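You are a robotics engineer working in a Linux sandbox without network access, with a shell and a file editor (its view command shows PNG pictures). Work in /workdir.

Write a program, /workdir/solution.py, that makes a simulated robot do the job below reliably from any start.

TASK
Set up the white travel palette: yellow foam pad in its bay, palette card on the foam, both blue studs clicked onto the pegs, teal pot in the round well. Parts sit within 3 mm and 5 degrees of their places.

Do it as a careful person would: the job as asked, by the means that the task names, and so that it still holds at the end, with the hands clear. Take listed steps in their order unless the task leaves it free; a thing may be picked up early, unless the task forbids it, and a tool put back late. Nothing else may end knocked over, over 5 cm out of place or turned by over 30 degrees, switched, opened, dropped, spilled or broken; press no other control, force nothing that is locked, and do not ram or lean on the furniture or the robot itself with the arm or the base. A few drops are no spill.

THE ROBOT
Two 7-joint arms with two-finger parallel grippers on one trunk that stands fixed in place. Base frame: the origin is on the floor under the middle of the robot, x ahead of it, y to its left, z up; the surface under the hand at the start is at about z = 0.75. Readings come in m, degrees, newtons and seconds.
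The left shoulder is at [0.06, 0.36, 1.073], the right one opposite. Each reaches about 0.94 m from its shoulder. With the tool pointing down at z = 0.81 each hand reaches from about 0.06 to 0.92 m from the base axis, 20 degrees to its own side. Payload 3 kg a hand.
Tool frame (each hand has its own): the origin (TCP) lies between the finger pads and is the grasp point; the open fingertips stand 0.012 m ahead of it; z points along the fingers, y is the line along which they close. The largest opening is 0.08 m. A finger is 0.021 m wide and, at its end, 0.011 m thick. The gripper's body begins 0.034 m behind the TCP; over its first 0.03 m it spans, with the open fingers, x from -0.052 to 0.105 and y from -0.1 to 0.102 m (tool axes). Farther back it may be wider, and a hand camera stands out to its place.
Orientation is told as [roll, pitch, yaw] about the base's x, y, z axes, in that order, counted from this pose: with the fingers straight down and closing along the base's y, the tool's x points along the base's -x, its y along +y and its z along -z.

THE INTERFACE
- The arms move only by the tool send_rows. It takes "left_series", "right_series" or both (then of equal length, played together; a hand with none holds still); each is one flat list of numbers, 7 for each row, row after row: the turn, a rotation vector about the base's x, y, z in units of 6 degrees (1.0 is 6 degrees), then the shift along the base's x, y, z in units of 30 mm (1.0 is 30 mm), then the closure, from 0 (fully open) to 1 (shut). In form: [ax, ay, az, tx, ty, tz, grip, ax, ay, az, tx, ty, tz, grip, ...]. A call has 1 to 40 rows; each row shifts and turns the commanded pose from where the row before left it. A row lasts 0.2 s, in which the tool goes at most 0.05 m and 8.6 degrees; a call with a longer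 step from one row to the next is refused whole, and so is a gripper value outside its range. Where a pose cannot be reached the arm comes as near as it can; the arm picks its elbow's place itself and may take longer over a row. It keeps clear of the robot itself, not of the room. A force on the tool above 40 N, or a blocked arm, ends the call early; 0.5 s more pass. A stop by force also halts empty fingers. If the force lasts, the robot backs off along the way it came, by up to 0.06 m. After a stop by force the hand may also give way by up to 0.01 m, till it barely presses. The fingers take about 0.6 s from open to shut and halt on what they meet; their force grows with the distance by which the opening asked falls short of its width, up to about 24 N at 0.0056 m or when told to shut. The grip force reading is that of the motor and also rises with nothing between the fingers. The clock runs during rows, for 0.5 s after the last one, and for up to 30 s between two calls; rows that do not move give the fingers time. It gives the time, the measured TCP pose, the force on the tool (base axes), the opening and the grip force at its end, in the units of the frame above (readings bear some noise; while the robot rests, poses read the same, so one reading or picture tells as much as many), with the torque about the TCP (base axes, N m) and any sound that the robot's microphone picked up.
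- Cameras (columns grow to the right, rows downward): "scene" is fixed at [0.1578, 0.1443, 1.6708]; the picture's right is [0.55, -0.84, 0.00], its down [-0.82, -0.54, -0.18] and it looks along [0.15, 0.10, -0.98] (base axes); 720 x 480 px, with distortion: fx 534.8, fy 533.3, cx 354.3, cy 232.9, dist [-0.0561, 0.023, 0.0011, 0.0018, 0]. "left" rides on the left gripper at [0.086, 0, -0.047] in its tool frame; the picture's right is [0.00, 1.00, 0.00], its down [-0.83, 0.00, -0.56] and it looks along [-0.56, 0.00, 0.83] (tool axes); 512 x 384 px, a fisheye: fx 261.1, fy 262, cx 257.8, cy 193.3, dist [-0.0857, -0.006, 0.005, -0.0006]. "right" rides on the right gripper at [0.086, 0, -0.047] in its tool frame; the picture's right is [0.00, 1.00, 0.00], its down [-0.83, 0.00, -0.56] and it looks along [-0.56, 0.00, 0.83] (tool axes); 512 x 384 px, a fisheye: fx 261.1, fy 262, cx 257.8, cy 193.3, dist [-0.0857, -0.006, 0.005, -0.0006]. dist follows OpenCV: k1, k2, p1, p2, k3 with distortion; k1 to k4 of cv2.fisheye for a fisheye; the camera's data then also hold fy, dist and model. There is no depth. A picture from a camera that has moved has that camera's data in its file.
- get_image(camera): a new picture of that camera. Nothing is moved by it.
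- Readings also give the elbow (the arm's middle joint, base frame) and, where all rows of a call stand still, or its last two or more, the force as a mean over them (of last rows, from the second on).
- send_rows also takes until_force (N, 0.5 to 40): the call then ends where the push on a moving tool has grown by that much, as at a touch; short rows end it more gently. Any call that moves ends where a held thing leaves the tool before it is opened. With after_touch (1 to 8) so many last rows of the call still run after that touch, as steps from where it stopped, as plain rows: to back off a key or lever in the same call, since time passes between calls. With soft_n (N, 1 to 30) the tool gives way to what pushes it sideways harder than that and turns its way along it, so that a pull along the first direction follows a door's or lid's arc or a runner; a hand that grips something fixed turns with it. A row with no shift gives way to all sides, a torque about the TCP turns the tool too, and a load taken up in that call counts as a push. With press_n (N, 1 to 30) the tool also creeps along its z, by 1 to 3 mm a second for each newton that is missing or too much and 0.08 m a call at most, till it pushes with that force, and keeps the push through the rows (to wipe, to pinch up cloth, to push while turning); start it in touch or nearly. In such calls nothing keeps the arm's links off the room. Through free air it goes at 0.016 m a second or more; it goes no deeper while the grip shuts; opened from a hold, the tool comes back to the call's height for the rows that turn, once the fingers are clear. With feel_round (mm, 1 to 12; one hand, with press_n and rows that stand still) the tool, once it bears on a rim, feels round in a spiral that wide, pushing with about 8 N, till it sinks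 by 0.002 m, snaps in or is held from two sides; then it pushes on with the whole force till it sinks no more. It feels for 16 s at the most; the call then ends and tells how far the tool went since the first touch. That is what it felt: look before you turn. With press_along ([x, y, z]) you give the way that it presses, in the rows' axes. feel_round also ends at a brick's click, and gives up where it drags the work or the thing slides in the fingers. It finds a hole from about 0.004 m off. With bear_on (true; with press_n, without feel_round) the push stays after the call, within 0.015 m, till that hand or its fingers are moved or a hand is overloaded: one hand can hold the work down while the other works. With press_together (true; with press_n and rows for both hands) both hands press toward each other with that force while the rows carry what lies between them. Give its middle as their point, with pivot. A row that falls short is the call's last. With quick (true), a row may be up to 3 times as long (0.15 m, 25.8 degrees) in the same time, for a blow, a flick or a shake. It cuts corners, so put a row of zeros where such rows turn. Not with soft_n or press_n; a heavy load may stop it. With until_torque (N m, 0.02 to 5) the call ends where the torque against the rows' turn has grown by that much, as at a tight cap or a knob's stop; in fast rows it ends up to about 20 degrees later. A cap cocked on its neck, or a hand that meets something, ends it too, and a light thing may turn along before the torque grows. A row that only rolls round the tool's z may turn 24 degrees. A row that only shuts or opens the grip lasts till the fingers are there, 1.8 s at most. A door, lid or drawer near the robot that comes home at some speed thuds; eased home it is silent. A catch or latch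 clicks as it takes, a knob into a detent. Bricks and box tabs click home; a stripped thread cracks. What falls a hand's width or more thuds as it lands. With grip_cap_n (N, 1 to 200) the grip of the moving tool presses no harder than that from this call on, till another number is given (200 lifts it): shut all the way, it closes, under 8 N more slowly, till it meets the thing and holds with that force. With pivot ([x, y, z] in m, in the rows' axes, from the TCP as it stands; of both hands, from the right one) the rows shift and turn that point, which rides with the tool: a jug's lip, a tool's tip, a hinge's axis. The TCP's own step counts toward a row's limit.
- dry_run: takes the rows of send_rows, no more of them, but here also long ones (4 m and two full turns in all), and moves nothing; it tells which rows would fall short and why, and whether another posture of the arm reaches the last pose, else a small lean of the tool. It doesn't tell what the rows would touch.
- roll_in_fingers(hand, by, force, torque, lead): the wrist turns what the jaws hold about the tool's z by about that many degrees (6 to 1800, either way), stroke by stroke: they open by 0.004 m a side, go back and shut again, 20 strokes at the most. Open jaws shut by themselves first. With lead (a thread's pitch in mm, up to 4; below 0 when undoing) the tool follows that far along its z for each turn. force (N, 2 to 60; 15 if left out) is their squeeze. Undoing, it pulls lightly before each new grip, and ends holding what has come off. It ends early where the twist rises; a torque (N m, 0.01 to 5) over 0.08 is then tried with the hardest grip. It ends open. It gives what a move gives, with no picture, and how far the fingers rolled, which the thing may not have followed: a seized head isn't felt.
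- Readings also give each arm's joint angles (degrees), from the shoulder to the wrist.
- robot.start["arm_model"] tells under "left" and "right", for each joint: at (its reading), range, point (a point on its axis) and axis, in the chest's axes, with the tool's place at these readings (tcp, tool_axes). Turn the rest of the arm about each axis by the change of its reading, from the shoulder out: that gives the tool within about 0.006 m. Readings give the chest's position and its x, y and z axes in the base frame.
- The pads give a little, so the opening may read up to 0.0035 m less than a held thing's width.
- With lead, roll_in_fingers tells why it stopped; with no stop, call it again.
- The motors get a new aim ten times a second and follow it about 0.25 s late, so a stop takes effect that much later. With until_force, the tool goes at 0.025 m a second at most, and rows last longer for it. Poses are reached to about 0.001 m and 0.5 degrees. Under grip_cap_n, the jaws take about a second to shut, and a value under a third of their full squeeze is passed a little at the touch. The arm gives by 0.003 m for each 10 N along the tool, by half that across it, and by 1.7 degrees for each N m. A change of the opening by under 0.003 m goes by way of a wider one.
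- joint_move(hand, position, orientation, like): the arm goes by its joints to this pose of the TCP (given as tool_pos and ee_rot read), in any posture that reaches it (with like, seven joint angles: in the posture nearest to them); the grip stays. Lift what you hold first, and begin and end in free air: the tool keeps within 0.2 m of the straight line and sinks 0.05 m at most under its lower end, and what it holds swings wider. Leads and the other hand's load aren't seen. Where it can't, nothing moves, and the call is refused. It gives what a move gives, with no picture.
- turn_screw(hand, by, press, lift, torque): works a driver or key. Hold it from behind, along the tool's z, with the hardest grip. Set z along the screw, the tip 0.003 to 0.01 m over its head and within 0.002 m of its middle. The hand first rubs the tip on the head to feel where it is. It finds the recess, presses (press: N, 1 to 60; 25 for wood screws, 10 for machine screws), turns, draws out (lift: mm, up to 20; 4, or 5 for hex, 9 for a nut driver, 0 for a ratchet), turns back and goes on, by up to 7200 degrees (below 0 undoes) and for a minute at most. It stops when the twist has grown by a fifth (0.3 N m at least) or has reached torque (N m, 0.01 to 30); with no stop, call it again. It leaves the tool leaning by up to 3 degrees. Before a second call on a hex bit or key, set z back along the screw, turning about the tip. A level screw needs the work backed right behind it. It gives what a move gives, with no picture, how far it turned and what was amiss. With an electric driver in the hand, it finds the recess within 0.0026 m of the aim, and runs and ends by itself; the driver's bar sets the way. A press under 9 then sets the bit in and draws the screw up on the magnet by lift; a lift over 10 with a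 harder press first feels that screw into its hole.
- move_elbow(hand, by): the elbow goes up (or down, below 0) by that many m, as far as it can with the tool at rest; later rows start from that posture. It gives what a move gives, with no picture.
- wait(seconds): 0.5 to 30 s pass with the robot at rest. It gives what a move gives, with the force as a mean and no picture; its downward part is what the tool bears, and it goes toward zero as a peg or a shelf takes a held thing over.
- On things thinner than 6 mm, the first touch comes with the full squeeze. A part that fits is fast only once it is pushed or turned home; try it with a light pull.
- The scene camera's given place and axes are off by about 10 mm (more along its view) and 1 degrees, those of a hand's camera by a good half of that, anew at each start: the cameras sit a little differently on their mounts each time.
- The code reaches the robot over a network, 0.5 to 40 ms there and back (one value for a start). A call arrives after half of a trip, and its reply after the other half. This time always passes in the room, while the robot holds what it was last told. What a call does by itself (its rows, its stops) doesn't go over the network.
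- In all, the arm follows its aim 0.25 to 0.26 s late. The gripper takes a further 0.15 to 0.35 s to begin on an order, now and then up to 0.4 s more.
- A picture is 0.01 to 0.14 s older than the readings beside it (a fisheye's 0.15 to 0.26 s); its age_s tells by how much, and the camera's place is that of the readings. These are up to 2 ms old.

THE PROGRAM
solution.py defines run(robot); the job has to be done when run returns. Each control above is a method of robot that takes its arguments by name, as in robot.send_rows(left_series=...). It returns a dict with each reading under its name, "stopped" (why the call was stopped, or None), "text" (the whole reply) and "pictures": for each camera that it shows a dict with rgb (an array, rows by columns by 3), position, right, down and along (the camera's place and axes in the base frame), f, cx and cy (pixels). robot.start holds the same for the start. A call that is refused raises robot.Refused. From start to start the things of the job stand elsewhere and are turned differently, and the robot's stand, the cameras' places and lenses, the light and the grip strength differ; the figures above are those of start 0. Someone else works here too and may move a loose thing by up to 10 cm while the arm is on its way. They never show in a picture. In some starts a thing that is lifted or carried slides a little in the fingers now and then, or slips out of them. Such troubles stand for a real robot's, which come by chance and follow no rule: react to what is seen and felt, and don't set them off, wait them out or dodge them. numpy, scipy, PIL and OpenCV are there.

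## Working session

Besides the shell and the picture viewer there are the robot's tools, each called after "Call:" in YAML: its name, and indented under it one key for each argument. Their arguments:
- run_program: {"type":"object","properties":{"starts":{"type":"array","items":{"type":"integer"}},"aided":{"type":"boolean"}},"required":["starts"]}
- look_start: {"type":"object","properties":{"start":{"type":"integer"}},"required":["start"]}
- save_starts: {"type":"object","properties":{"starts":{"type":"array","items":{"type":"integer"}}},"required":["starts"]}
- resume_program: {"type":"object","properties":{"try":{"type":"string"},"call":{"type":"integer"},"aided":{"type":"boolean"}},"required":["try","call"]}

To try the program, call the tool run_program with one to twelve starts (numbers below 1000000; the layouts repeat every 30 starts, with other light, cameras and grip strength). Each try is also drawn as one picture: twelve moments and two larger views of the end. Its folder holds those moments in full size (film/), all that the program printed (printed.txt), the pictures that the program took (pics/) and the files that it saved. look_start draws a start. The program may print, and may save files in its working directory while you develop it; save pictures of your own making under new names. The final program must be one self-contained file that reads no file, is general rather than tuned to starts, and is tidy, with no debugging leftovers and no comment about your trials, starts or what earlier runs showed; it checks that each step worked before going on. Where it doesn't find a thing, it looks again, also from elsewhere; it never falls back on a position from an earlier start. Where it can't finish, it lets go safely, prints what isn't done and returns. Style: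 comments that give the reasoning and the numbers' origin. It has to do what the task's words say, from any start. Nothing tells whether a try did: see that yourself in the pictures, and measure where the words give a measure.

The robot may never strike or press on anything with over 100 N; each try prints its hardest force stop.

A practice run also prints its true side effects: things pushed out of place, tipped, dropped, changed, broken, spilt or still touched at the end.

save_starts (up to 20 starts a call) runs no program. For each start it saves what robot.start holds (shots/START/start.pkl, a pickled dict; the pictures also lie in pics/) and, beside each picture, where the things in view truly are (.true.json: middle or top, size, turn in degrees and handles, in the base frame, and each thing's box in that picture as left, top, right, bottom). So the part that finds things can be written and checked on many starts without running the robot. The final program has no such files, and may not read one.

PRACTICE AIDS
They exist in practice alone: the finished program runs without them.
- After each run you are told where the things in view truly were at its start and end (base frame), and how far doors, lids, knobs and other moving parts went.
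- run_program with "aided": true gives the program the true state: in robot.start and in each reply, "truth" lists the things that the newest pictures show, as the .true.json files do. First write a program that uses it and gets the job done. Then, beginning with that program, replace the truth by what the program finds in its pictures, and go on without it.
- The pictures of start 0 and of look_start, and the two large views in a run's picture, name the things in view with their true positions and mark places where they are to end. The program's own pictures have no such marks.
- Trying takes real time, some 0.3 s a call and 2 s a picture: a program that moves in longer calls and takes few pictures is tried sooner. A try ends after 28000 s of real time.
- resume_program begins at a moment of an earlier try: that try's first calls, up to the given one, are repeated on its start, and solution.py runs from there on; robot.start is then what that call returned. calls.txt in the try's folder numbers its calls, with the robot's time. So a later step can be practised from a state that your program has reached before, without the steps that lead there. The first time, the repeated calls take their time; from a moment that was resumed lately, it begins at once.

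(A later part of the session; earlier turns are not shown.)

Call:
run_program:
  starts: [20,44,39]
  aided: true

```text
start 20: the program ran to its end; ended at 769 s after 439 calls; force stops 0; side effects: none; picture: runs/018_start20/film.png
truly, at the start (base frame, m): travel palette middle [0.59, 0.219, 0.761], turned -81.0 degrees; yellow foam pad middle [0.72, 0.288, 0.753], turned 2.0 degrees; palette card middle [0.61, 0.455, 0.764], turned 107.0 degrees; teal water pot middle [0.58, 0.033, 0.765], turned -133.0 degrees; blue press stud middle [0.706, 0.141, 0.757], turned -91.0 degrees; blue press stud middle [0.744, 0.363, 0.757], turned -66.0 degrees; round battlement middle [0.44, 0.628, 0.749], turned 0.0 degrees; blue capped turret middle [0.364, 0.69, 0.761], turned 0.0 degrees; short castle wall middle [0.442, 0.728, 0.761], turned 94.0 degrees; pad rest middle [0.636, 0.414, 0.757], turned -98.0 degrees; gate pier middle [0.368, 0.76, 0.767], turned 7.0 degrees; model barrel middle [0.828, -0.012, 0.77], turned -90.0 degrees; castle base middle [0.19, 0.695, 0.752], turned 0.0 degrees; model crate middle [0.85, -0.085, 0.767], turned -78.0 degrees
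truly, at the end (base frame, m): travel palette middle [0.593, 0.189, 0.761], turned -81.0 degrees; yellow foam pad middle [0.72, 0.288, 0.753], turned 2.0 degrees; palette card middle [0.61, 0.455, 0.764], turned 107.0 degrees; teal water pot middle [0.605, 0.111, 0.771], turned -176.0 degrees; blue press stud middle [0.58, 0.274, 0.772], turned -148.0 degrees; blue press stud middle [0.744, 0.363, 0.757], turned -66.0 degrees; pad rest middle [0.636, 0.414, 0.757], turned -98.0 degrees; model altar middle [0.865, 0.09, 0.766], turned -118.0 degrees; model barrel middle [0.828, -0.012, 0.77], turned -90.0 degrees; top desk drawer unit drawer middle [0.698, 0.31, 0.537], slid to 0.0 (shut 0.0, open 0.315); palette lid middle [0.9, 0.365, 0.756], turned -89.0 degrees; work mat middle [0.895, 0.01, 0.751], turned -90.0 degrees; model tower middle [0.955, 0.105, 0.788], turned -90.0 degrees; model crate middle [0.85, -0.085, 0.767], turned -78.0 degrees; model wall middle [0.925, 0.012, 0.77], turned -66.0 degrees
truly, parts that move: top desk drawer unit drawer slides from 0 (shut) to 315 (open) mm: 0 at the start, 0 to 0 on the way, 0 at the end; second desk drawer unit drawer slides from 0 (shut) to 315 (open) mm: 0 at the start, 0 to 0 on the way, 0 at the end; third desk drawer unit drawer slides from 0 (shut) to 315 (open) mm: 0 at the start, 0 to 0 on the way, 0 at the end
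pictures 131 robot s 769.3 real s 967

start 44: the program ran to its end; ended at 577 s after 279 calls; force stops 0; side effects: none; picture: runs/018_start44/film.png
truly, at the start (base frame, m): travel palette middle [0.64, 0.186, 0.761], turned -95.0 degrees; yellow foam pad middle [0.805, 0.362, 0.761], turned 169.0 degrees; palette card middle [0.733, 0.486, 0.758], turned 46.0 degrees; teal water pot middle [0.78, 0.271, 0.765], turned -128.0 degrees; blue press stud middle [0.558, 0.38, 0.757], turned -26.0 degrees; blue press stud middle [0.778, 0.188, 0.757], turned 105.0 degrees; round battlement middle [0.44, 0.628, 0.749], turned 0.0 degrees; model barrel middle [0.828, -0.012, 0.77], turned -90.0 degrees; pad rest middle [0.663, 0.394, 0.757], turned -85.0 degrees; blue capped turret middle [0.364, 0.69, 0.761], turned 0.0 degrees; model crate middle [0.85, -0.085, 0.767], turned -78.0 degrees; short castle wall middle [0.442, 0.728, 0.761], turned 94.0 degrees; model altar middle [0.865, 0.09, 0.766], turned -118.0 degrees; gate pier middle [0.368, 0.76, 0.767], turned 7.0 degrees; work mat middle [0.895, 0.01, 0.751], turned -90.0 degrees; bottle cap middle [0.845, -0.265, 0.808], turned -82.0 degrees
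truly, at the end (base frame, m): travel palette middle [0.64, 0.186, 0.761], turned -95.0 degrees; yellow foam pad middle [0.805, 0.362, 0.761], turned 169.0 degrees; palette card middle [0.733, 0.486, 0.758], turned 46.0 degrees; teal water pot middle [0.777, 0.237, 0.766], turned 77.0 degrees; blue press stud middle [0.562, 0.291, 0.757], turned -129.0 degrees; blue press stud middle [0.778, 0.188, 0.757], turned 105.0 degrees; model barrel middle [0.828, -0.012, 0.77], turned -90.0 degrees; model altar middle [0.865, 0.09, 0.766], turned -118.0 degrees; model crate middle [0.85, -0.085, 0.767], turned -78.0 degrees; work mat middle [0.895, 0.01, 0.751], turned -90.0 degrees; model wall middle [0.925, 0.012, 0.77], turned -66.0 degrees; model tower middle [0.955, 0.105, 0.788], turned -90.0 degrees; model pillar middle [0.96, -0.075, 0.779], turned -65.0 degrees; bottle cap middle [0.845, -0.265, 0.808], turned -82.0 degrees; light flesh paint bottle middle [0.845, -0.265, 0.784], turned -82.0 degrees
truly, parts that move: top desk drawer unit drawer slides from 0 (shut) to 315 (open) mm: 0 at the start, 0 to 0 on the way, 0 at the end; second desk drawer unit drawer slides from 0 (shut) to 315 (open) mm: 0 at the start, 0 to 0 on the way, 0 at the end; third desk drawer unit drawer slides from 0 (shut) to 315 (open) mm: 0 at the start, 0 to 0 on the way, 0 at the end
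Not done: stud on the outer peg, pot in the well (dev guard).
pictures 103 robot s 576.8 real s 744

start 39: the program ran to its end; ended at 381 s after 172 calls; force stops 0; side effects: tp stud0 on the floor; tp stud1 on the floor; picture: runs/018_start39/film.png
truly, at the start (base frame, m): travel palette middle [0.602, 0.209, 0.761], turned -82.0 degrees; yellow foam pad middle [0.703, 0.486, 0.767], turned 112.0 degrees; palette card middle [0.761, 0.422, 0.763], turned -168.0 degrees; teal water pot middle [0.73, 0.182, 0.765], turned 46.0 degrees; blue press stud middle [0.738, 0.311, 0.757], turned -12.0 degrees; blue press stud middle [0.657, 0.348, 0.757], turned 22.0 degrees; round battlement middle [0.44, 0.678, 0.749], turned 0.0 degrees; pad rest middle [0.655, 0.451, 0.757], turned -95.0 degrees; model barrel middle [0.828, 0.038, 0.77], turned -90.0 degrees; blue capped turret middle [0.364, 0.74, 0.761], turned 0.0 degrees; model crate middle [0.85, -0.035, 0.767], turned -78.0 degrees; short castle wall middle [0.442, 0.778, 0.761], turned 94.0 degrees; model altar middle [0.865, 0.14, 0.766], turned -118.0 degrees; gate pier middle [0.368, 0.81, 0.767], turned 7.0 degrees; bottle cap middle [0.845, -0.215, 0.808], turned -82.0 degrees; work mat middle [0.895, 0.06, 0.751], turned -90.0 degrees
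truly, at the end (base frame, m): travel palette middle [0.584, 0.288, 0.761], turned -82.0 degrees; yellow foam pad middle [0.703, 0.486, 0.767], turned 112.0 degrees; palette card middle [0.761, 0.422, 0.763], turned -168.0 degrees; teal water pot middle [0.73, 0.182, 0.765], turned 46.0 degrees; blue press stud middle [0.433, 0.341, 0.007], turned -152.0 degrees; blue press stud middle [0.05, 0.237, 0.012], turned -18.0 degrees; model barrel middle [0.828, 0.038, 0.77], turned -90.0 degrees; model altar middle [0.865, 0.14, 0.766], turned -118.0 degrees; model crate middle [0.85, -0.035, 0.767], turned -78.0 degrees; work mat middle [0.895, 0.06, 0.751], turned -90.0 degrees; model wall middle [0.925, 0.062, 0.77], turned -66.0 degrees; model tower middle [0.955, 0.155, 0.788], turned -90.0 degrees; pad rest middle [0.655, 0.451, 0.757], turned -95.0 degrees
truly, parts that move: top desk drawer unit drawer slides from 0 (shut) to 315 (open) mm: 0 at the start, 0 to 0 on the way, 0 at the end; second desk drawer unit drawer slides from 0 (shut) to 315 (open) mm: 0 at the start, 0 to 0 on the way, 0 at the end; third desk drawer unit drawer slides from 0 (shut) to 315 (open) mm: 0 at the start, 0 to 0 on the way, 0 at the end
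Not done: stud on the outer peg, pot in the well (the next part is not to be found).
pictures 70 robot s 380.9 real s 511
```

```bash
cd /workdir && ls && ls dev && wc -l src/*.py
```

```text
__pycache__
dev
pics
runs
shots
solution.py
src
start0
across.py
build.sh
c1.py
cal4.npy
d1.py
drops.txt
e1.py
e2.py
e3.py
e4.py
e5.py
e6.py
e7.py
ed.py
ev.sh
geo0.py
lg.sh
lib0.py
lib1.py
log.py
m0.png
m1.png
m2.png
m3.png
m4.png
mont.py
off.py
p1.py
p2.py
p3.py
p4.py
p5.py
p6.py
p7.py
p8.py
p9.py
q1.py
q2.py
q3.py
r1.py
r2.py
r3.py
r4.py
r5.py
r6.py
r7.py
r8.py
s1.py
s2.py
s3.py
s4.py
s5.py
sheet.py
slides.py
src_016
survey.py
t1.py
t2.py
t3.py
t4.py
t5.py
t6.py
v.png
  217 src/10_base.py
  475 src/20_sight.py
  348 src/30_bench.py
   95 src/40_grip.py
  305 src/50_job.py
 1440 total
```

```bash
cd /workdir && cat src/10_base.py
```

```text
from itertools import product

import cv2
import numpy as np
from scipy.ndimage import gaussian_filter1d
from scipy.spatial import ConvexHull
from scipy.spatial.transform import Rotation as Rot

MM = 0.001
UP = np.array([0.0, 0.0, 1.0])
FLAT = np.array([1.0, 1.0, 0.0])
DOWN = np.diag([-1.0, 1.0, -1.0])       # tool axes at roll = pitch = yaw = 0

# The robot, from its description.
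BENCH = 0.75                            # nominal height of the bench top
SHOULDER = np.array([0.06, 0.36, 1.073])
TIP = 12 * MM                           # fingertips ahead of the TCP
FINGER = 21 * MM                        # a finger's width
OPEN = 80 * MM
EYE = np.array([0.086, 0.0, -0.047])    # hand camera in the tool frame
EYE_AXES = np.array([[0, 1, 0], [-0.827, 0, -0.562], [-0.562, 0, 0.827]]).T
CRUISE = BENCH + 0.092                  # TCP height at which the tips clear all in the work area


# ---------------------------------------------------------------- geometry

def unit(v):
    return v / np.maximum(np.linalg.norm(v, axis=-1, keepdims=True), 1e-12)


def turn(axis, degrees):
    return Rot.from_rotvec(np.radians(degrees) * np.asarray(axis, float)).as_matrix()


def along(degrees):
    return np.array([np.cos(np.radians(degrees)), np.sin(np.radians(degrees)), 0.0])


def bearing(v):
    return np.degrees(np.arctan2(v[1], v[0]))


def wrap(degrees, period=360.0):
    return (degrees + period / 2) % period - period / 2


def radius(p):
    """Level distance from the shoulder."""
    return np.linalg.norm((p - SHOULDER) * FLAT, axis=-1)


def slope(v):
    """Angle between a direction and the vertical."""
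    return np.degrees(np.arccos(np.clip(abs(v[2]), 0, 1)))


def upright(yaw):
    """Tool axes with the fingers straight down; the camera looks toward `yaw`."""
    return turn(UP, yaw) @ DOWN


def leaning(p, R, degrees):
    """R tipped so that the fingers point away from the shoulder, which adds reach at p."""
    return turn(np.cross(unit((p - SHOULDER) * FLAT), UP), degrees) @ R


def yaw_and_lean(p, R):
    """Split tool axes into a yaw and a lean (rotation vector).

    The last joint reads yaw minus the arm's bearing and runs from -209 to 119 degrees,
    so the yaw is unwrapped about the middle of that range."""
    axis = np.cross(UP, -R[:, 2])
    lean = unit(axis) * np.arctan2(np.linalg.norm(axis), -R[2, 2])
    yaw = bearing((Rot.from_rotvec(-lean).as_matrix() @ R @ DOWN)[:, 0])
    middle = bearing(p - SHOULDER) - 45
    return middle + wrap(yaw - middle), lean


def stretch(p, R):
    """Distance from the shoulder to the wrist, which by the arm model lies 0.21 m behind
    the TCP and 0.088 m off the tool's axis."""
    w = p - 0.2104 * R[:, 2] - SHOULDER
    axial = w @ R[:, 2]
    return np.hypot(axial, np.linalg.norm(w - axial * R[:, 2]) - 0.088)


def reachable(p, R, near=0.215, far=0.706):
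    """The elbow is straight at a stretch of 0.719 m and fully bent at 0.213 m."""
    twist = yaw_and_lean(p, R)[0] - bearing(p - SHOULDER)
    return near < stretch(p, R) < far and -200 < twist < 110


# ---------------------------------------------------------------- the arm

class Arm:
    """The left arm. Rows count from the commanded pose, which is tracked here as the aim."""

    def __init__(self, robot):
        self.robot = robot
        self.read(robot.start)
        self.aim_p, self.aim_R = self.p, self.R
        self.closure = 0.0
        self.held = None                # the part in the fingers, in the tool frame
        self.sounds = []

    def read(self, reply):
        self.p = np.array(reply["left_tool_pos"])
        self.R = Rot.from_euler("xyz", reply["left_ee_rot"], degrees=True).as_matrix() @ DOWN
        self.width = reply["left_grip_width"]
        self.force = np.array(reply["left_force"])
        self.stopped = reply["stopped"]

    def play(self, poses, **options):
        """Run through absolute poses, one row each. False if the robot stopped on the way."""
        for first in range(0, len(poses), 40):
            rows, lag = [], self.aim_p - self.p
            for p, R in poses[first:first + 40]:
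                twist = Rot.from_matrix(R @ self.aim_R.T).as_rotvec(degrees=True)
                rows += [*twist / 6, *(p - self.aim_p) / 0.03, self.closure]
                self.aim_p, self.aim_R = p, R
            reply = self.robot.send_rows(left_series=[float(v) for v in rows], **options)
            self.read(reply)
            self.sounds.append(str(reply.get("heard", "")))
            if self.stopped or np.linalg.norm(self.aim_p - self.p) > 12 * MM:
                # After a stop or a row out of reach the robot aims at where the tool got.
                self.aim_p, self.aim_R = self.p + lag * FLAT * (np.linalg.norm(lag) < 3 * MM), self.R
                return False
        return True

    def path(self, p, R, step, start=None):
        """Poses to the goal, eased in and out. They curve round the shoulder, where a straight
        line could leave the arm's reach, and turn the way the last joint allows."""
        ends = []
        for q, axes in (start or (self.aim_p, self.aim_R), (p, R)):
            yaw, lean = yaw_and_lean(q, axes)
            ends.append(np.r_[radius(q), bearing(q - SHOULDER), q[2] - SHOULDER[2], yaw, lean])
        change = ends[1] - ends[0]
        length = np.linalg.norm(change[:3] * [1, np.radians(max(ends[0][0], ends[1][0])), 1])
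        angle = abs(change[3]) + np.degrees(np.linalg.norm(change[4:]))
        # A row may turn 8.6 degrees. The first and the last row are half steps.
        steps = np.r_[0.5, np.ones(int(max(length / step, angle / 8.3))), 0.5] if length + angle * MM > 2 * MM else [1]
        states = ends[0] + np.outer(np.cumsum(steps) / np.sum(steps), change)
        return [(SHOULDER + r * along(around) + z * UP, Rot.from_rotvec(lean).as_matrix() @ upright(yaw))
                for r, around, z, yaw, *lean in states]

    def move(self, p, R=None, step=0.045, **options):
        return self.play(self.path(p, self.aim_R if R is None else R, step), **options)

    def route(self, stops, step):
        """Poses from the present aim through all the stops."""
        poses = [(self.aim_p, self.aim_R)]
        for stop in stops:
            poses += self.path(*stop, step, start=poses[-1])
        return poses[1:]

    def travel(self, p, R, height=CRUISE, step=0.045, via=()):
        """Up to a safe height, across and down; ends with a still row for a sharp picture."""
        stops = [(q * FLAT + height * UP, axes) for q, axes in via]
        if self.aim_p[2] < height:
            stops.insert(0, (self.aim_p * FLAT + height * UP, self.aim_R))
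        if p[2] < height:
            stops.append((p * FLAT + height * UP, R))
        poses = self.route(stops + [(p, R)], step)
        return self.play(poses + poses[-1:])

    def settle(self, p, R, within=0.5 * MM):
        """Correct the pose by the readings; False if something is in the way. Even the least
        move scatters by 0.5 mm, so this takes several goes, and the demand eases with each."""
        for attempt in range(12):
            miss = p - self.p
            twist = Rot.from_matrix(R @ self.R.T).as_rotvec()
            ease = 1 + attempt / 15
            if np.linalg.norm(miss * [1, 1, 0.6]) < within * ease and np.linalg.norm(twist) < np.radians(0.3) * ease:
                break
            if not self.move(self.aim_p + 0.75 * miss, Rot.from_rotvec(0.8 * twist).as_matrix() @ self.aim_R, until_force=4):
                return False
        return np.linalg.norm(p - self.p) < 2 * MM

    def touch(self, shift, force=3.0, step=2 * MM):
        """Shift slowly till something pushes back with that force; True if it did."""
        count = int(np.ceil(np.linalg.norm(shift) / step))
        poses = [(self.aim_p + shift * k / count, self.aim_R) for k in range(1, count + 1)]
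        return not self.play(poses, until_force=force)

    def jaws(self, width, **options):
        self.closure = float(np.clip(1 - width / OPEN, 0, 1))
        self.play([(self.aim_p, self.aim_R)] * 2, **options)


def park_right_arm(robot):
    """One arm does the job; the other waits in front of its own shoulder, out of the way."""
    shift = np.array([0.38, -0.46, 1.05]) - robot.start["right_tool_pos"]
    count = int(np.linalg.norm(shift) / 0.04) + 1
    robot.send_rows(right_series=[0.0, 0.0, 0.0, *map(float, shift / count / 0.03), 0.0] * count)


def viewpoint(target, yaw, distance, slant=23.0):
    """A tool pose from which the camera sees the target from about that distance, looking
    toward `yaw` at `slant` from the vertical. Where that is out of reach, the tool leans,
    shifts or rises as little as will do. None if nothing does."""
    outward = unit((target - SHOULDER) * FLAT)
    wish = target + distance * (np.cos(np.radians(slant)) * UP - np.sin(np.radians(slant)) * along(yaw))
    options = [(abs(lean) / 12 + abs(shift) / 0.02 + rise / 0.02, lean, shift, rise)
               for lean in (0, 10, 20, 30, -10, -20)
               for shift in (0, -0.02, -0.04, -0.06, -0.09, -0.12, -0.16, 0.02, 0.04, 0.07, 0.1)
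               for rise in (0, 0.02, 0.05, 0.09)]
    for _, lean, shift, rise in sorted(options):
        R = leaning(target, upright(yaw), lean)
        eye = wish + shift * outward + rise * UP
        p = eye - R @ EYE
        x, y, z = (target - eye) @ R @ EYE_AXES
        # The picture's top edge is 44 degrees off its axis, the fingers begin 17 below it.
        in_sight = -21 < np.degrees(np.arctan2(y, z)) < 6 and abs(np.degrees(np.arctan2(x, z))) < 30
        if in_sight and p[2] > CRUISE - 0.02 + abs(lean) * 0.0008 and reachable(p, R, 0.235, 0.70):
            return p, R
    return None
```

```bash
cd /workdir && cat src/20_sight.py
```

```text
# ---------------------------------------------------------------- shapes

def oblong(length, width, count=14):
    """Points round a rectangle, and their outward normals."""
    points, normals = [], []
    for n, across, reach in (((0, 1), length, width), ((0, -1), length, width),
                             ((1, 0), width, length), ((-1, 0), width, length)):
        steps = np.linspace(-0.44, 0.44, round(count * np.sqrt(across / width)))
        points += [(n[0] * reach / 2 + n[1] * s * across, n[1] * reach / 2 + n[0] * s * across, 0) for s in steps]
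        normals += [(*n, 0)] * len(steps)
    return np.array(points, float), np.array(normals, float)


def circle(diameter, count=40):
    normals = np.array([along(a) for a in np.arange(count) * 360 / count])
    return normals * diameter / 2, normals


def lattice(length, width, spacing):
    """Points that cover a rectangle out to its edges."""
    x, y = np.meshgrid(*(np.linspace(-s / 2, s / 2, int(np.ceil(s / spacing)) + 1) for s in (length, width)))
    return np.c_[x.ravel(), y.ravel(), 0 * x.ravel()]


def crossing(eye, points, height):
    """Where the rays from the eye to the points reach that height: x, y and the share of the way."""
    share = (height - eye[2]) / np.minimum(points[..., 2] - eye[2], -1e-6)
    return (*(eye[k] + share * (points[..., k] - eye[k]) for k in (0, 1)), share)


class Kind:
    """An upright box or cylinder of one colour; its frame lies in the middle of its underside."""

    def __init__(self, name, colour, length, width, height, is_round=False):
        self.name, self.colour, self.is_round = name, colour, is_round
        self.length, self.width, self.height = length * MM, width * MM, height * MM
        self.outline = circle(self.width) if is_round else oblong(self.length, self.width)

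    def covers(self, x, y, margin=0.0):
        if self.is_round:
            return np.hypot(x, y) < self.width / 2 + margin
        return (abs(x) < self.length / 2 + margin) & (abs(y) < self.width / 2 + margin)

    def top(self, x, y, margin):
        """Its height as an obstacle."""
        return np.where(self.covers(x, y, margin), self.height, -np.inf)

    def hides(self, eye, points):
        """Whether it lies between the eye and the points."""
        hidden = False
        for height in np.linspace(self.height, 0, 4 if self.is_round else 1):
            x, y, share = crossing(eye, points, height)
            hidden = hidden | ((share < 1) & self.covers(x, y, 3 * MM))
        return hidden

    def edges(self, eye):
        """Colours that end at an edge, its points, its normals and, unless it is level, its
        direction, as seen from `eye`. Under the lamp a box's sides look as dark as the
        bench, so it ends at its top."""
        points, normals = self.outline
        yield (self.colour,), points + UP * self.height, normals


class Palette(Kind):
    def top(self, x, y, margin):
        top = super().top(x, y, margin)
        top = np.where(BAY.covers(x - BAY_X, y, -margin), BAY_FLOOR, top)
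        top = np.where(WELL.covers(x - WELL_X, y, -margin), WELL_FLOOR, top)
        return np.where(np.min([np.hypot(x - u, y) for u in PEG_X], axis=0) < 3 * MM + margin, PEG_TOP, top)


class Backdrop(Kind):
    def hides(self, eye, points):
        """The palette as it hides the card's edges: white on white has none, whether the card
        lies before or behind it. Over the foam in the bay they show."""
        x, y, _ = crossing(eye, points, self.height)
        return self.covers(x, y, 2 * MM) & ~BAY.covers(x - BAY_X, y, -MM)


class Well(Kind):
    def edges(self, eye):
        """A hole: the light side of its edge is the outer one."""
        points, normals = self.outline
        yield ("white",), points, -normals


class Foam(Kind):
    def edges(self, eye):
        """Under the lamp its side may look light or dark, so a side in view counts only from close
        by, in the hand's shadow, where it is yellow down to its foot. Glare may turn the top white."""
        points, normals = self.outline
        far = np.sum((eye - points) * normals, axis=1) < 0.015 * eye[2]
        yield ("yellow", "white"), points[far] + UP * self.height, normals[far]
        if eye[2] < 0.11:
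            yield ("yellow",), points[~far] + UP * MM, normals[~far]    # the edge is rounded by 1 mm


class Cup(Kind):
    """A cylinder with an opening in one end, in any attitude."""

    def __init__(self, name, colours, width, height, inset, bore, open_end):
        super().__init__(name, colours[0], width, width, height, True)
        self.colours, self.inset, self.bore, self.open_end = colours, inset * MM, bore * MM, open_end

    def edges(self, eye):
        """Its outline: the rims where just one of their two faces is in view, and the wall
        between them. Rounded rims make it look smaller by the inset."""
        points, normals = circle(self.width - 2 * self.inset)
        eye = eye - UP * self.height / 2
        wall = np.sum((eye - points) * normals, axis=1) > 0
        for end in (-1, 1):
            edge = wall != (end * eye[2] > self.height / 2)
            rim = points + UP * (self.height + end * (self.height - self.inset)) / 2
            yield self.colours, rim[edge], normals[edge] + end * UP
        heights = np.linspace(0, self.height, int(self.height * np.sin(np.radians(slope(unit(eye)))) / 0.002))[1:-1]
        for flank in np.flatnonzero(wall != np.roll(wall, 1)):
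            yield self.colours, points[flank] + np.outer(heights, UP), normals[flank] + 0 * heights[:, None], UP
        if self.open_end * unit(eye - self.open_end * UP * self.height / 2)[2] > 0.15:
            points, normals = circle(self.bore, int(self.bore / MM) + 10)
            yield ("light", "dark"), points + UP * self.height * (self.open_end > 0), -normals


class Pot(Kind):
    def edges(self, eye):
        """While it stands, its glossy wall mirrors the bench, and only the lip shows clean edges."""
        points, normals = self.outline
        far = normals @ unit(eye) < 0.1
        yield ("teal",), points[far] + UP * self.height, normals[far]
        yield ("white",), points - 2.6 * MM * normals + UP * self.height, -normals


class Rest(Kind):
    """The wooden pad rest: two rails 8 mm wide, 72 mm apart, and a bar between them."""

    def covers(self, x, y, margin=0.0):
        rail = abs(abs(y) - 36 * MM) < 4 * MM + margin
        return super().covers(x, y, margin) & (rail | (abs(x) < 8 * MM + margin))

    def edges(self, eye):
        points, normals = oblong(self.length, 8 * MM, 4)
        for side in (-1, 1):
            rail = points + [0, side * 36 * MM, self.height]
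            far = np.sum((eye - rail) * normals, axis=1) < 0
            yield ("wood",), rail[far], normals[far]


class Lid(Kind):
    def top(self, x, y, margin):
        """A tray with a 3 mm floor and wall; its faint colour places it only to about 2 mm."""
        margin += 2 * MM
        return np.where(self.covers(x, y, -3 * MM - margin), 3 * MM, super().top(x, y, margin))


# Sizes in mm, measured in calibrated close views; the palette's heights also by touch.
PALETTE = Palette("palette", "white", 204, 74, 14.5)
BACKDROP = Backdrop("palette", "white", 204, 74, 14.5)
BAY = Kind("bay", "white", 118, 57.4, 0)
WELL = Well("well", "white", 34.6, 34.6, 0, True)
FOAM = Foam("foam pad", "yellow", 115, 55, 6)
CARD = Kind("card", "white", 114, 54, 0.6)
STUD = Cup("stud", ("blue",), 24, 14, inset=0.55, bore=6.6, open_end=-1)
POT = Pot("pot", "teal", 32, 32, 30, True)
TUMBLED_POT = Cup("pot", ("teal", "dark"), 32, 30, inset=0.5, bore=26.8, open_end=1)
REST = Rest("pad rest", "wood", 124, 80, 14)
LID = Lid("lid", "olive", 308, 212, 12)
MAT = Kind("cutting mat", "green", 270, 200, 3)

# In the palette's frame, whose x points toward the well; SEATS tells where each part's underside belongs.
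BAY_X, WELL_X, PEG_X = -22.3 * MM, 78.7 * MM, (-86.8 * MM, 42.2 * MM)
BAY_FLOOR, WELL_FLOOR, PEG_TOP = 8 * MM, 6 * MM, 23 * MM
SEATS = {
    "foam pad in its bay": (FOAM, (BAY_X, 0, BAY_FLOOR)),
    "card on the foam": (CARD, (BAY_X, 0, BAY_FLOOR + FOAM.height)),
    "stud on the outer peg": (STUD, (PEG_X[0], 0, 15 * MM)),
    "stud on the inner peg": (STUD, (PEG_X[1], 0, 15 * MM)),
    "pot in the well": (POT, (WELL_X, 0, WELL_FLOOR)),
}


class Thing:
    """A kind at a pose. `match` is the share of its outline that the pictures bore out."""

    def __init__(self, kind, p, R=np.eye(3), match=0.0):
        self.kind, self.p, self.R, self.match = kind, np.array(p, float), R, match

    def at(self, points):
        return np.asarray(points) @ self.R.T + self.p

    def local(self, points):
        return (points - self.p) @ self.R

    def moved(self, change):
        """Shifted (m) and turned (radians) in its own frame."""
        return Thing(self.kind, self.at(change[:3]), self.R @ Rot.from_rotvec(change[3:6]).as_matrix())

    def upside_down(self):
        return self.moved([0, 0, self.kind.height, np.pi, 0, 0])

    def inside(self, frame):
        """The same thing, given in another thing's frame."""
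        return Thing(self.kind, frame.local(self.p), frame.R.T @ self.R, self.match)

    def carried_by(self, frame):
        """The reverse of `inside`."""
        return Thing(self.kind, frame.at(self.p), frame.R @ self.R, self.match)

    def top(self, points, margin=0.0):
        """The height of its top over or under the points; -inf beside it."""
        local = self.local(points)
        rise = (self.kind.height - local[..., 2]) / max(self.R[2, 2], 0.3)
        x, y, _ = np.moveaxis(local + rise[..., None] * self.R[2], -1, 0)
        return points[..., 2] + rise + self.kind.top(x, y, margin) - self.kind.height

    def hides(self, eye, points):
        return self.kind.hides(self.local(eye), self.local(points))

    @property
    def tilt(self):
        return np.degrees(np.arccos(np.clip(self.R[2, 2], -1, 1)))

    @property
    def middle(self):
        return self.at(UP * self.kind.height / 2)


# ---------------------------------------------------------------- pictures

class Eye:
    """The hand camera: its lens, and its mount in the tool frame."""

    def __init__(self, robot, arm):
        self.robot, self.arm = robot, arm
        picture = robot.start["pictures"]["left"]
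        self.focal = np.array([picture["f"], picture["fy"]])
        self.centre = np.array([picture["cx"], picture["cy"]])
        self.lens = np.r_[picture["dist"][::-1], 1.0]
        axes = Rot.from_matrix(np.array([picture[k] for k in ("right", "down", "along")]).T).as_matrix()
        self.mount = Thing(None, (picture["position"] - arm.p) @ arm.R, arm.R.T @ axes)
        self.cast = np.zeros(2)     # log green/red and green/blue of the bare bench

    def look(self):
        return View(self, self.robot.get_image(camera="left")["pictures"]["left"]["rgb"])

    def balance(self, views, bare):
        """Take the colour cast from points on the bench."""
        pixels = [view.project(bare) for view in views]
        r, g, b = np.log(np.vstack([sample(view.rgb, px[None])[0, view.shows(bare, px)]
                                    for view, px in zip(views, pixels)]) + 8).T
        self.cast = np.median([g - r, g - b], axis=1)


class View:
    """A picture with the tool pose that it was taken from."""

    def __init__(self, eye, rgb):
        self.eye, self.rgb = eye, rgb.astype(np.float32)
        self.tool, self.opening = Thing(None, eye.arm.p, eye.arm.R), eye.arm.width
        self.load = eye.arm.held and eye.arm.held.carried_by(self.tool)
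        self.layers, self.grids = {}, {}

    @property
    def place(self):
        return self.tool.at(self.eye.mount.p)

    def project(self, points, mount=None):
        c = (mount or self.eye.mount).local(self.tool.local(points))
        r = np.hypot(c[..., 0], c[..., 1]) + 1e-12
        angle = np.minimum(np.arctan2(r, c[..., 2]), 1.5)
        bent = angle * np.polyval(self.eye.lens, angle ** 2)
        return c[..., :2] * (bent / r)[..., None] * self.eye.focal + self.eye.centre

    def shows(self, points, pixels):
        """Whether points lie in the lens's circle and are not behind the fingers or their load."""
        off_axis = np.linalg.norm((pixels - self.eye.centre) / self.eye.focal, axis=-1)
        ray = self.tool.local(points) - self.eye.mount.p
        share = (self.eye.mount.p[0] - FINGER / 2) / np.maximum(-ray[..., 0], 1e-6)
        _, y, z = np.moveaxis(self.eye.mount.p + share[..., None] * ray, -1, 0)
        between = (abs(y) < self.opening / 2 - 0.5 * MM) & (z > -20 * MM)
        shown = (off_axis < 0.95) & (pixels[..., 1] > 4) & ((share > 1) | (z > TIP + 2 * MM) | between)
        return shown & ~self.load.hides(self.place, points) if self.load else shown

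    def grid(self, height):
        """The pixels of the grid's cells at that height, and which of them are well in view."""
        if height not in self.grids:
            points = GRID + height * UP
            pixels = self.project(points)
            self.grids[height] = pixels, self.shows(points, pixels) & (unit(self.place - points)[..., 2] > 0.45)
        return self.grids[height]

    def layer(self, colour):
        """How surely each pixel has that colour."""
        if colour not in self.layers:
            logs = np.log(cv2.GaussianBlur(self.rgb, (0, 0), 2 if colour in ("olive", "bare") else 0.8) + 8)
            self.layers[colour] = np.float32(colour_share(colour, *logs.transpose(2, 0, 1), self.eye.cast))
        return self.layers[colour]


def ramp(x, zero, one):
    return np.clip((x - zero) / (one - zero), 0, 1)


def colour_share(colour, r, g, b, cast):
    """Colours from the logarithms of the channels, whose differences hold in shadow too.

    Measured (green, yellow) against the bench: stud (0.8, -0.33), pot (0.75, 0),
    cutting mat (0.57, 0.14), lid (0.08, 0), wood (-0.06, 0.21), foam (0, 0.65)."""
    green, yellow = g - r - cast[0], g - b - cast[1]
    if colour == "white":
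        return np.minimum(np.minimum(r, g), b) / 0.8
    if colour in ("light", "dark"):
        return g / (0.8 if colour == "light" else -0.8)
    if colour == "yellow":
        # Glare clips the foam, which undoes the cast; this mix is blind to warm light and wood.
        return ramp(g - b + 1.5 * np.minimum(g - r, 0), 0.08, 0.3) * ramp(g - r, 0.25, 0.12)
    if colour == "blue":
        return ramp(green, 0.08, 0.35) * ramp(-yellow - 0.15 * green, 0, 0.08)
    if colour == "teal":
        return ramp(green, 0.1, 0.35) * ramp(abs(yellow + 0.05 * green) - 0.12 * green, 0.05, 0)
    if colour == "wood":
        return ramp(yellow, 0.05, 0.15) * ramp(yellow + 2 * green, 0.4, 0.25)
    if colour == "bare":
        return ramp(abs(yellow + 1.5 * green), 0.12, 0.06) * ramp(yellow, 0.15, 0.07)
    if colour == "olive":
        return ramp(yellow + 1.5 * green, 0.03, 0.1) * ramp(np.hypot(green, yellow), 0.3, 0.2)
    return ramp(green, 0.2, 0.35) * ramp(yellow, -0.1, 0)


def sample(image, pixels):
    maps = np.float32(pixels).reshape(len(pixels), -1, 2)
    values = cv2.remap(image, maps, None, cv2.INTER_LINEAR, borderMode=cv2.BORDER_REPLICATE)
    return values.reshape(pixels.shape[:-1] + image.shape[2:])


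def find_edges(thing, view, reach, others):
    """Search `reach` pixels to either side of the thing's outline for the step in its colour.

    Gives the outline's points, the pixels found for them, the outward directions there, and
    how many points were in sight."""
    found, in_sight = [], 0
    spacing = max(reach / 12, 0.25)
    offsets = np.arange(-reach - 12 * spacing, reach + 12.1 * spacing, spacing)
    for colours, points, normals, *course in thing.kind.edges(thing.local(view.place)):
        if len(points) == 0:
            continue
        pixels, ahead, beyond = (view.project(thing.at(points + 1e-4 * step))
                                 for step in (0, course[0] if course else np.cross(UP, normals), normals))
        tangent = unit(ahead - pixels)
        outward = tangent[:, ::-1] * [1, -1]
        outward *= np.sign(np.sum(outward * (beyond - pixels), axis=1))[:, None]
        lines = (pixels[:, None, None] + outward[:, None, None] * offsets[:, None, None]
                 + tangent[:, None, None] * [[-1], [0], [1]])
        profiles = np.array([sample(view.layer(c), lines).mean(axis=2) for c in colours[:1 if reach > 6 else 2]])
        span = 6 if reach <= 3 else 3
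        strength = fall = np.max(np.roll(profiles, span, axis=2) - np.roll(profiles, -span, axis=2), axis=0)
        if reach <= 3:
            # At the last, the raw channels place the edge: blur leaves their steepest point where it is.
            rise = gaussian_filter1d(sample(view.rgb, lines).mean(axis=2), 3, axis=1, order=1)
            strength = np.linalg.norm(rise, axis=2) * ramp(fall, 0.1, 0.25)
        best = 12 + np.argmax((strength * np.exp(-0.2 * (offsets / reach) ** 2))[:, 12:-12], axis=1)
        seen = view.shows(thing.at(points), pixels)
        for other in others:
            seen &= ~other.hides(view.place, thing.at(points))
        good = seen & (fall[np.arange(len(best)), best] > 0.25) & (abs(offsets[best]) < reach - spacing / 2)
        burnt_out = sample(view.rgb, lines[:, 6:-6, 1]).min(axis=(1, 2)) > 225
        in_sight += np.sum(good | (seen & ~burnt_out))
        found.append((points[good], (pixels + outward * offsets[best, None])[good], outward[good]))
    return (*map(np.concatenate, zip(*found)), in_sight)


def fit(thing, views, freedom, reaches=(20, 12, 6, 3, 3), others=(), mount_freedom=(0,) * 6):
    """Move the thing till its outline lies on the edges in all the views.

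    A freedom is the likely size of a change (3 shifts in mm, 3 turns in degrees, in the
    thing's own frame); 0 holds that one fixed. `others` are things that may hide it.
    The camera's mount can be fitted along with it."""
    eye = views[0].eye
    to_si = np.repeat([MM, np.radians(1)], 3)
    scale = np.r_[freedom * to_si, mount_freedom * to_si, 0.4]  # last: pixels by which edges bloom
    free = np.flatnonzero(scale)
    start, mount, x = thing, eye.mount, np.zeros(len(free))

    def unpack(x):
        change = np.zeros(13)
        change[free] = x * scale[free]
        return start.moved(change), mount.moved(change[6:]), change[12]

    def misses(x):
        thing, mount, bloom = unpack(x)
        return np.concatenate([np.sum((view.project(thing.at(points), mount) - pixels) * outward, axis=1) + bloom
                               for view, (points, pixels, outward, _) in zip(views, edges)])

    for reach in reaches:
        edges = [find_edges(thing, view, reach, others) for view in views]
        for noise in reach * np.array([0.8, 0.4, 0.2, 0.15]):
            # Gauss-Newton, with Cauchy weights against the edges of other things.
            miss = misses(x)
            slopes = np.array([misses(x + step) - miss for step in np.eye(len(x)) * 1e-4]) * 1e4
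            weighted = slopes / (noise ** 2 + miss ** 2)
            x = x - np.linalg.solve(weighted @ slopes.T + np.eye(len(x)), weighted @ miss + x)
        thing, eye.mount, _ = unpack(x)
    # A thing that is mostly out of sight does not count as seen.
    hits, in_sight = np.sum(abs(misses(x)) < 1.2), sum(e[3] for e in edges)
    thing.match = hits / max(in_sight, 0.6 * len(thing.kind.outline[0]))
    thing.evidence = hits - (in_sight - hits) / 3
    return thing


def fit_tumbled(guess, views, others):
    """Fit a round part whatever way it lies, from a first guess at each of 13 directions of its
    axis. The outline is the same either way up, so its opening has to tell the ends apart."""
    kind = TUMBLED_POT if guess.kind is POT else guess.kind
    attitudes = [np.eye(3)] + [turn(along(yaw), tilt) for tilt, span in ((45, 360), (90, 180)) for yaw in range(0, span, 45)]
    fits = [fit(Thing(kind, guess.middle - R[:, 2] * kind.height / 2, R), views, (8, 8, 8, 25, 25, 0), (16, 8, 4, 3), others)
            for R in attitudes]
    fits += [fit(t.upside_down(), views, (2, 2, 2, 5, 5, 0), (4, 3), others) for t in fits]
    best = max(fits, key=lambda t: t.evidence)
    return Thing(guess.kind, best.p, best.R, best.match)


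# All that the arm can reach, from above.
CELL = 2.5 * MM
GRID = np.stack(np.meshgrid(np.arange(0.1, 1.2, CELL), np.arange(-0.4, 0.9, CELL), 0.0, indexing="ij"), -1)[:, :, 0]


def cell_of(points):
    """The index of the points' cells in the grid."""
    index = np.clip(np.round((points - GRID[0, 0])[..., :2] / CELL), 0, np.array(GRID.shape[:2]) - 1)
    return tuple(np.moveaxis(index.astype(int), -1, 0))


def grown(mask, distance):
    """A mask of the grid, widened all round by that distance, or shrunk if that is negative."""
    size = 2 * round(abs(distance) / CELL) + 1
    disc = cv2.getStructuringElement(cv2.MORPH_ELLIPSE, (size, size))
    return (cv2.dilate if distance > 0 else cv2.erode)(np.uint8(mask), disc) > 0


def plan(views, colour, height):
    """The colour's share in each cell of the grid at that height; NaN where fewer than two
    views show it. The median over the views removes glare and what stands at another height."""
    stack = []
    for view in views:
        pixels, seen = view.grid(height)
        share = sample(view.layer(colour), pixels)
        if colour == "white":
            # Exposure varies, so white means much lighter than the bench within 6 cm.
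            lit = np.where(seen, cv2.blur(share, (3, 3)), np.float32(99))
            share = ramp(share - cv2.morphologyEx(lit, cv2.MORPH_OPEN, np.ones((49, 49))), 0.3, 0.8)
        stack.append(np.where(seen, share, np.nan))
    count = np.sum(~np.isnan(stack), axis=0)
    median = np.take_along_axis(np.sort(stack, axis=0), np.where(count > 2, count // 2, 0)[None], 0)[0]
    return np.where(count >= min(2, len(views)), median, np.nan)


def candidates(kind, shares, bench):
    """Poses, best first, at which the kind's footprint has its colour and the surround has not."""
    stride, surround = (2, 0.03) if kind.width > 0.1 else (1, 0.012)
    shares, cell = np.float32(np.nan_to_num(shares - 0.5))[::stride, ::stride], CELL * stride
    reach = np.ceil((np.hypot(kind.length, kind.width) / 2 + 1.5 * surround) / cell)
    x, y = np.mgrid[-reach:reach + 1, -reach:reach + 1] * cell
    best, best_yaw = np.zeros_like(shares), np.zeros_like(shares)
    for yaw in [0] if kind.is_round else np.arange(0, 180, 0.8 / kind.length):
        c, s, _ = along(yaw)
        inside = kind.covers(c * x + s * y, c * y - s * x)
        ring = kind.covers(c * x + s * y, c * y - s * x, surround) & ~inside
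        score = cv2.filter2D(shares, -1, np.float32(inside / inside.sum() - ring / ring.sum()))
        best_yaw[score > best] = yaw
        best = np.maximum(best, score)
    things = []
    while len(things) < 4 and best.max() > 0.28:
        peak = np.unravel_index(best.argmax(), best.shape)
        things.append(Thing(kind, GRID[::stride, ::stride][peak] + bench * UP, turn(UP, best_yaw[peak]), best[peak]))
        cv2.circle(best, (int(peak[1]), int(peak[0])), int(0.7 * kind.width / cell), 0, -1)
    return things
```

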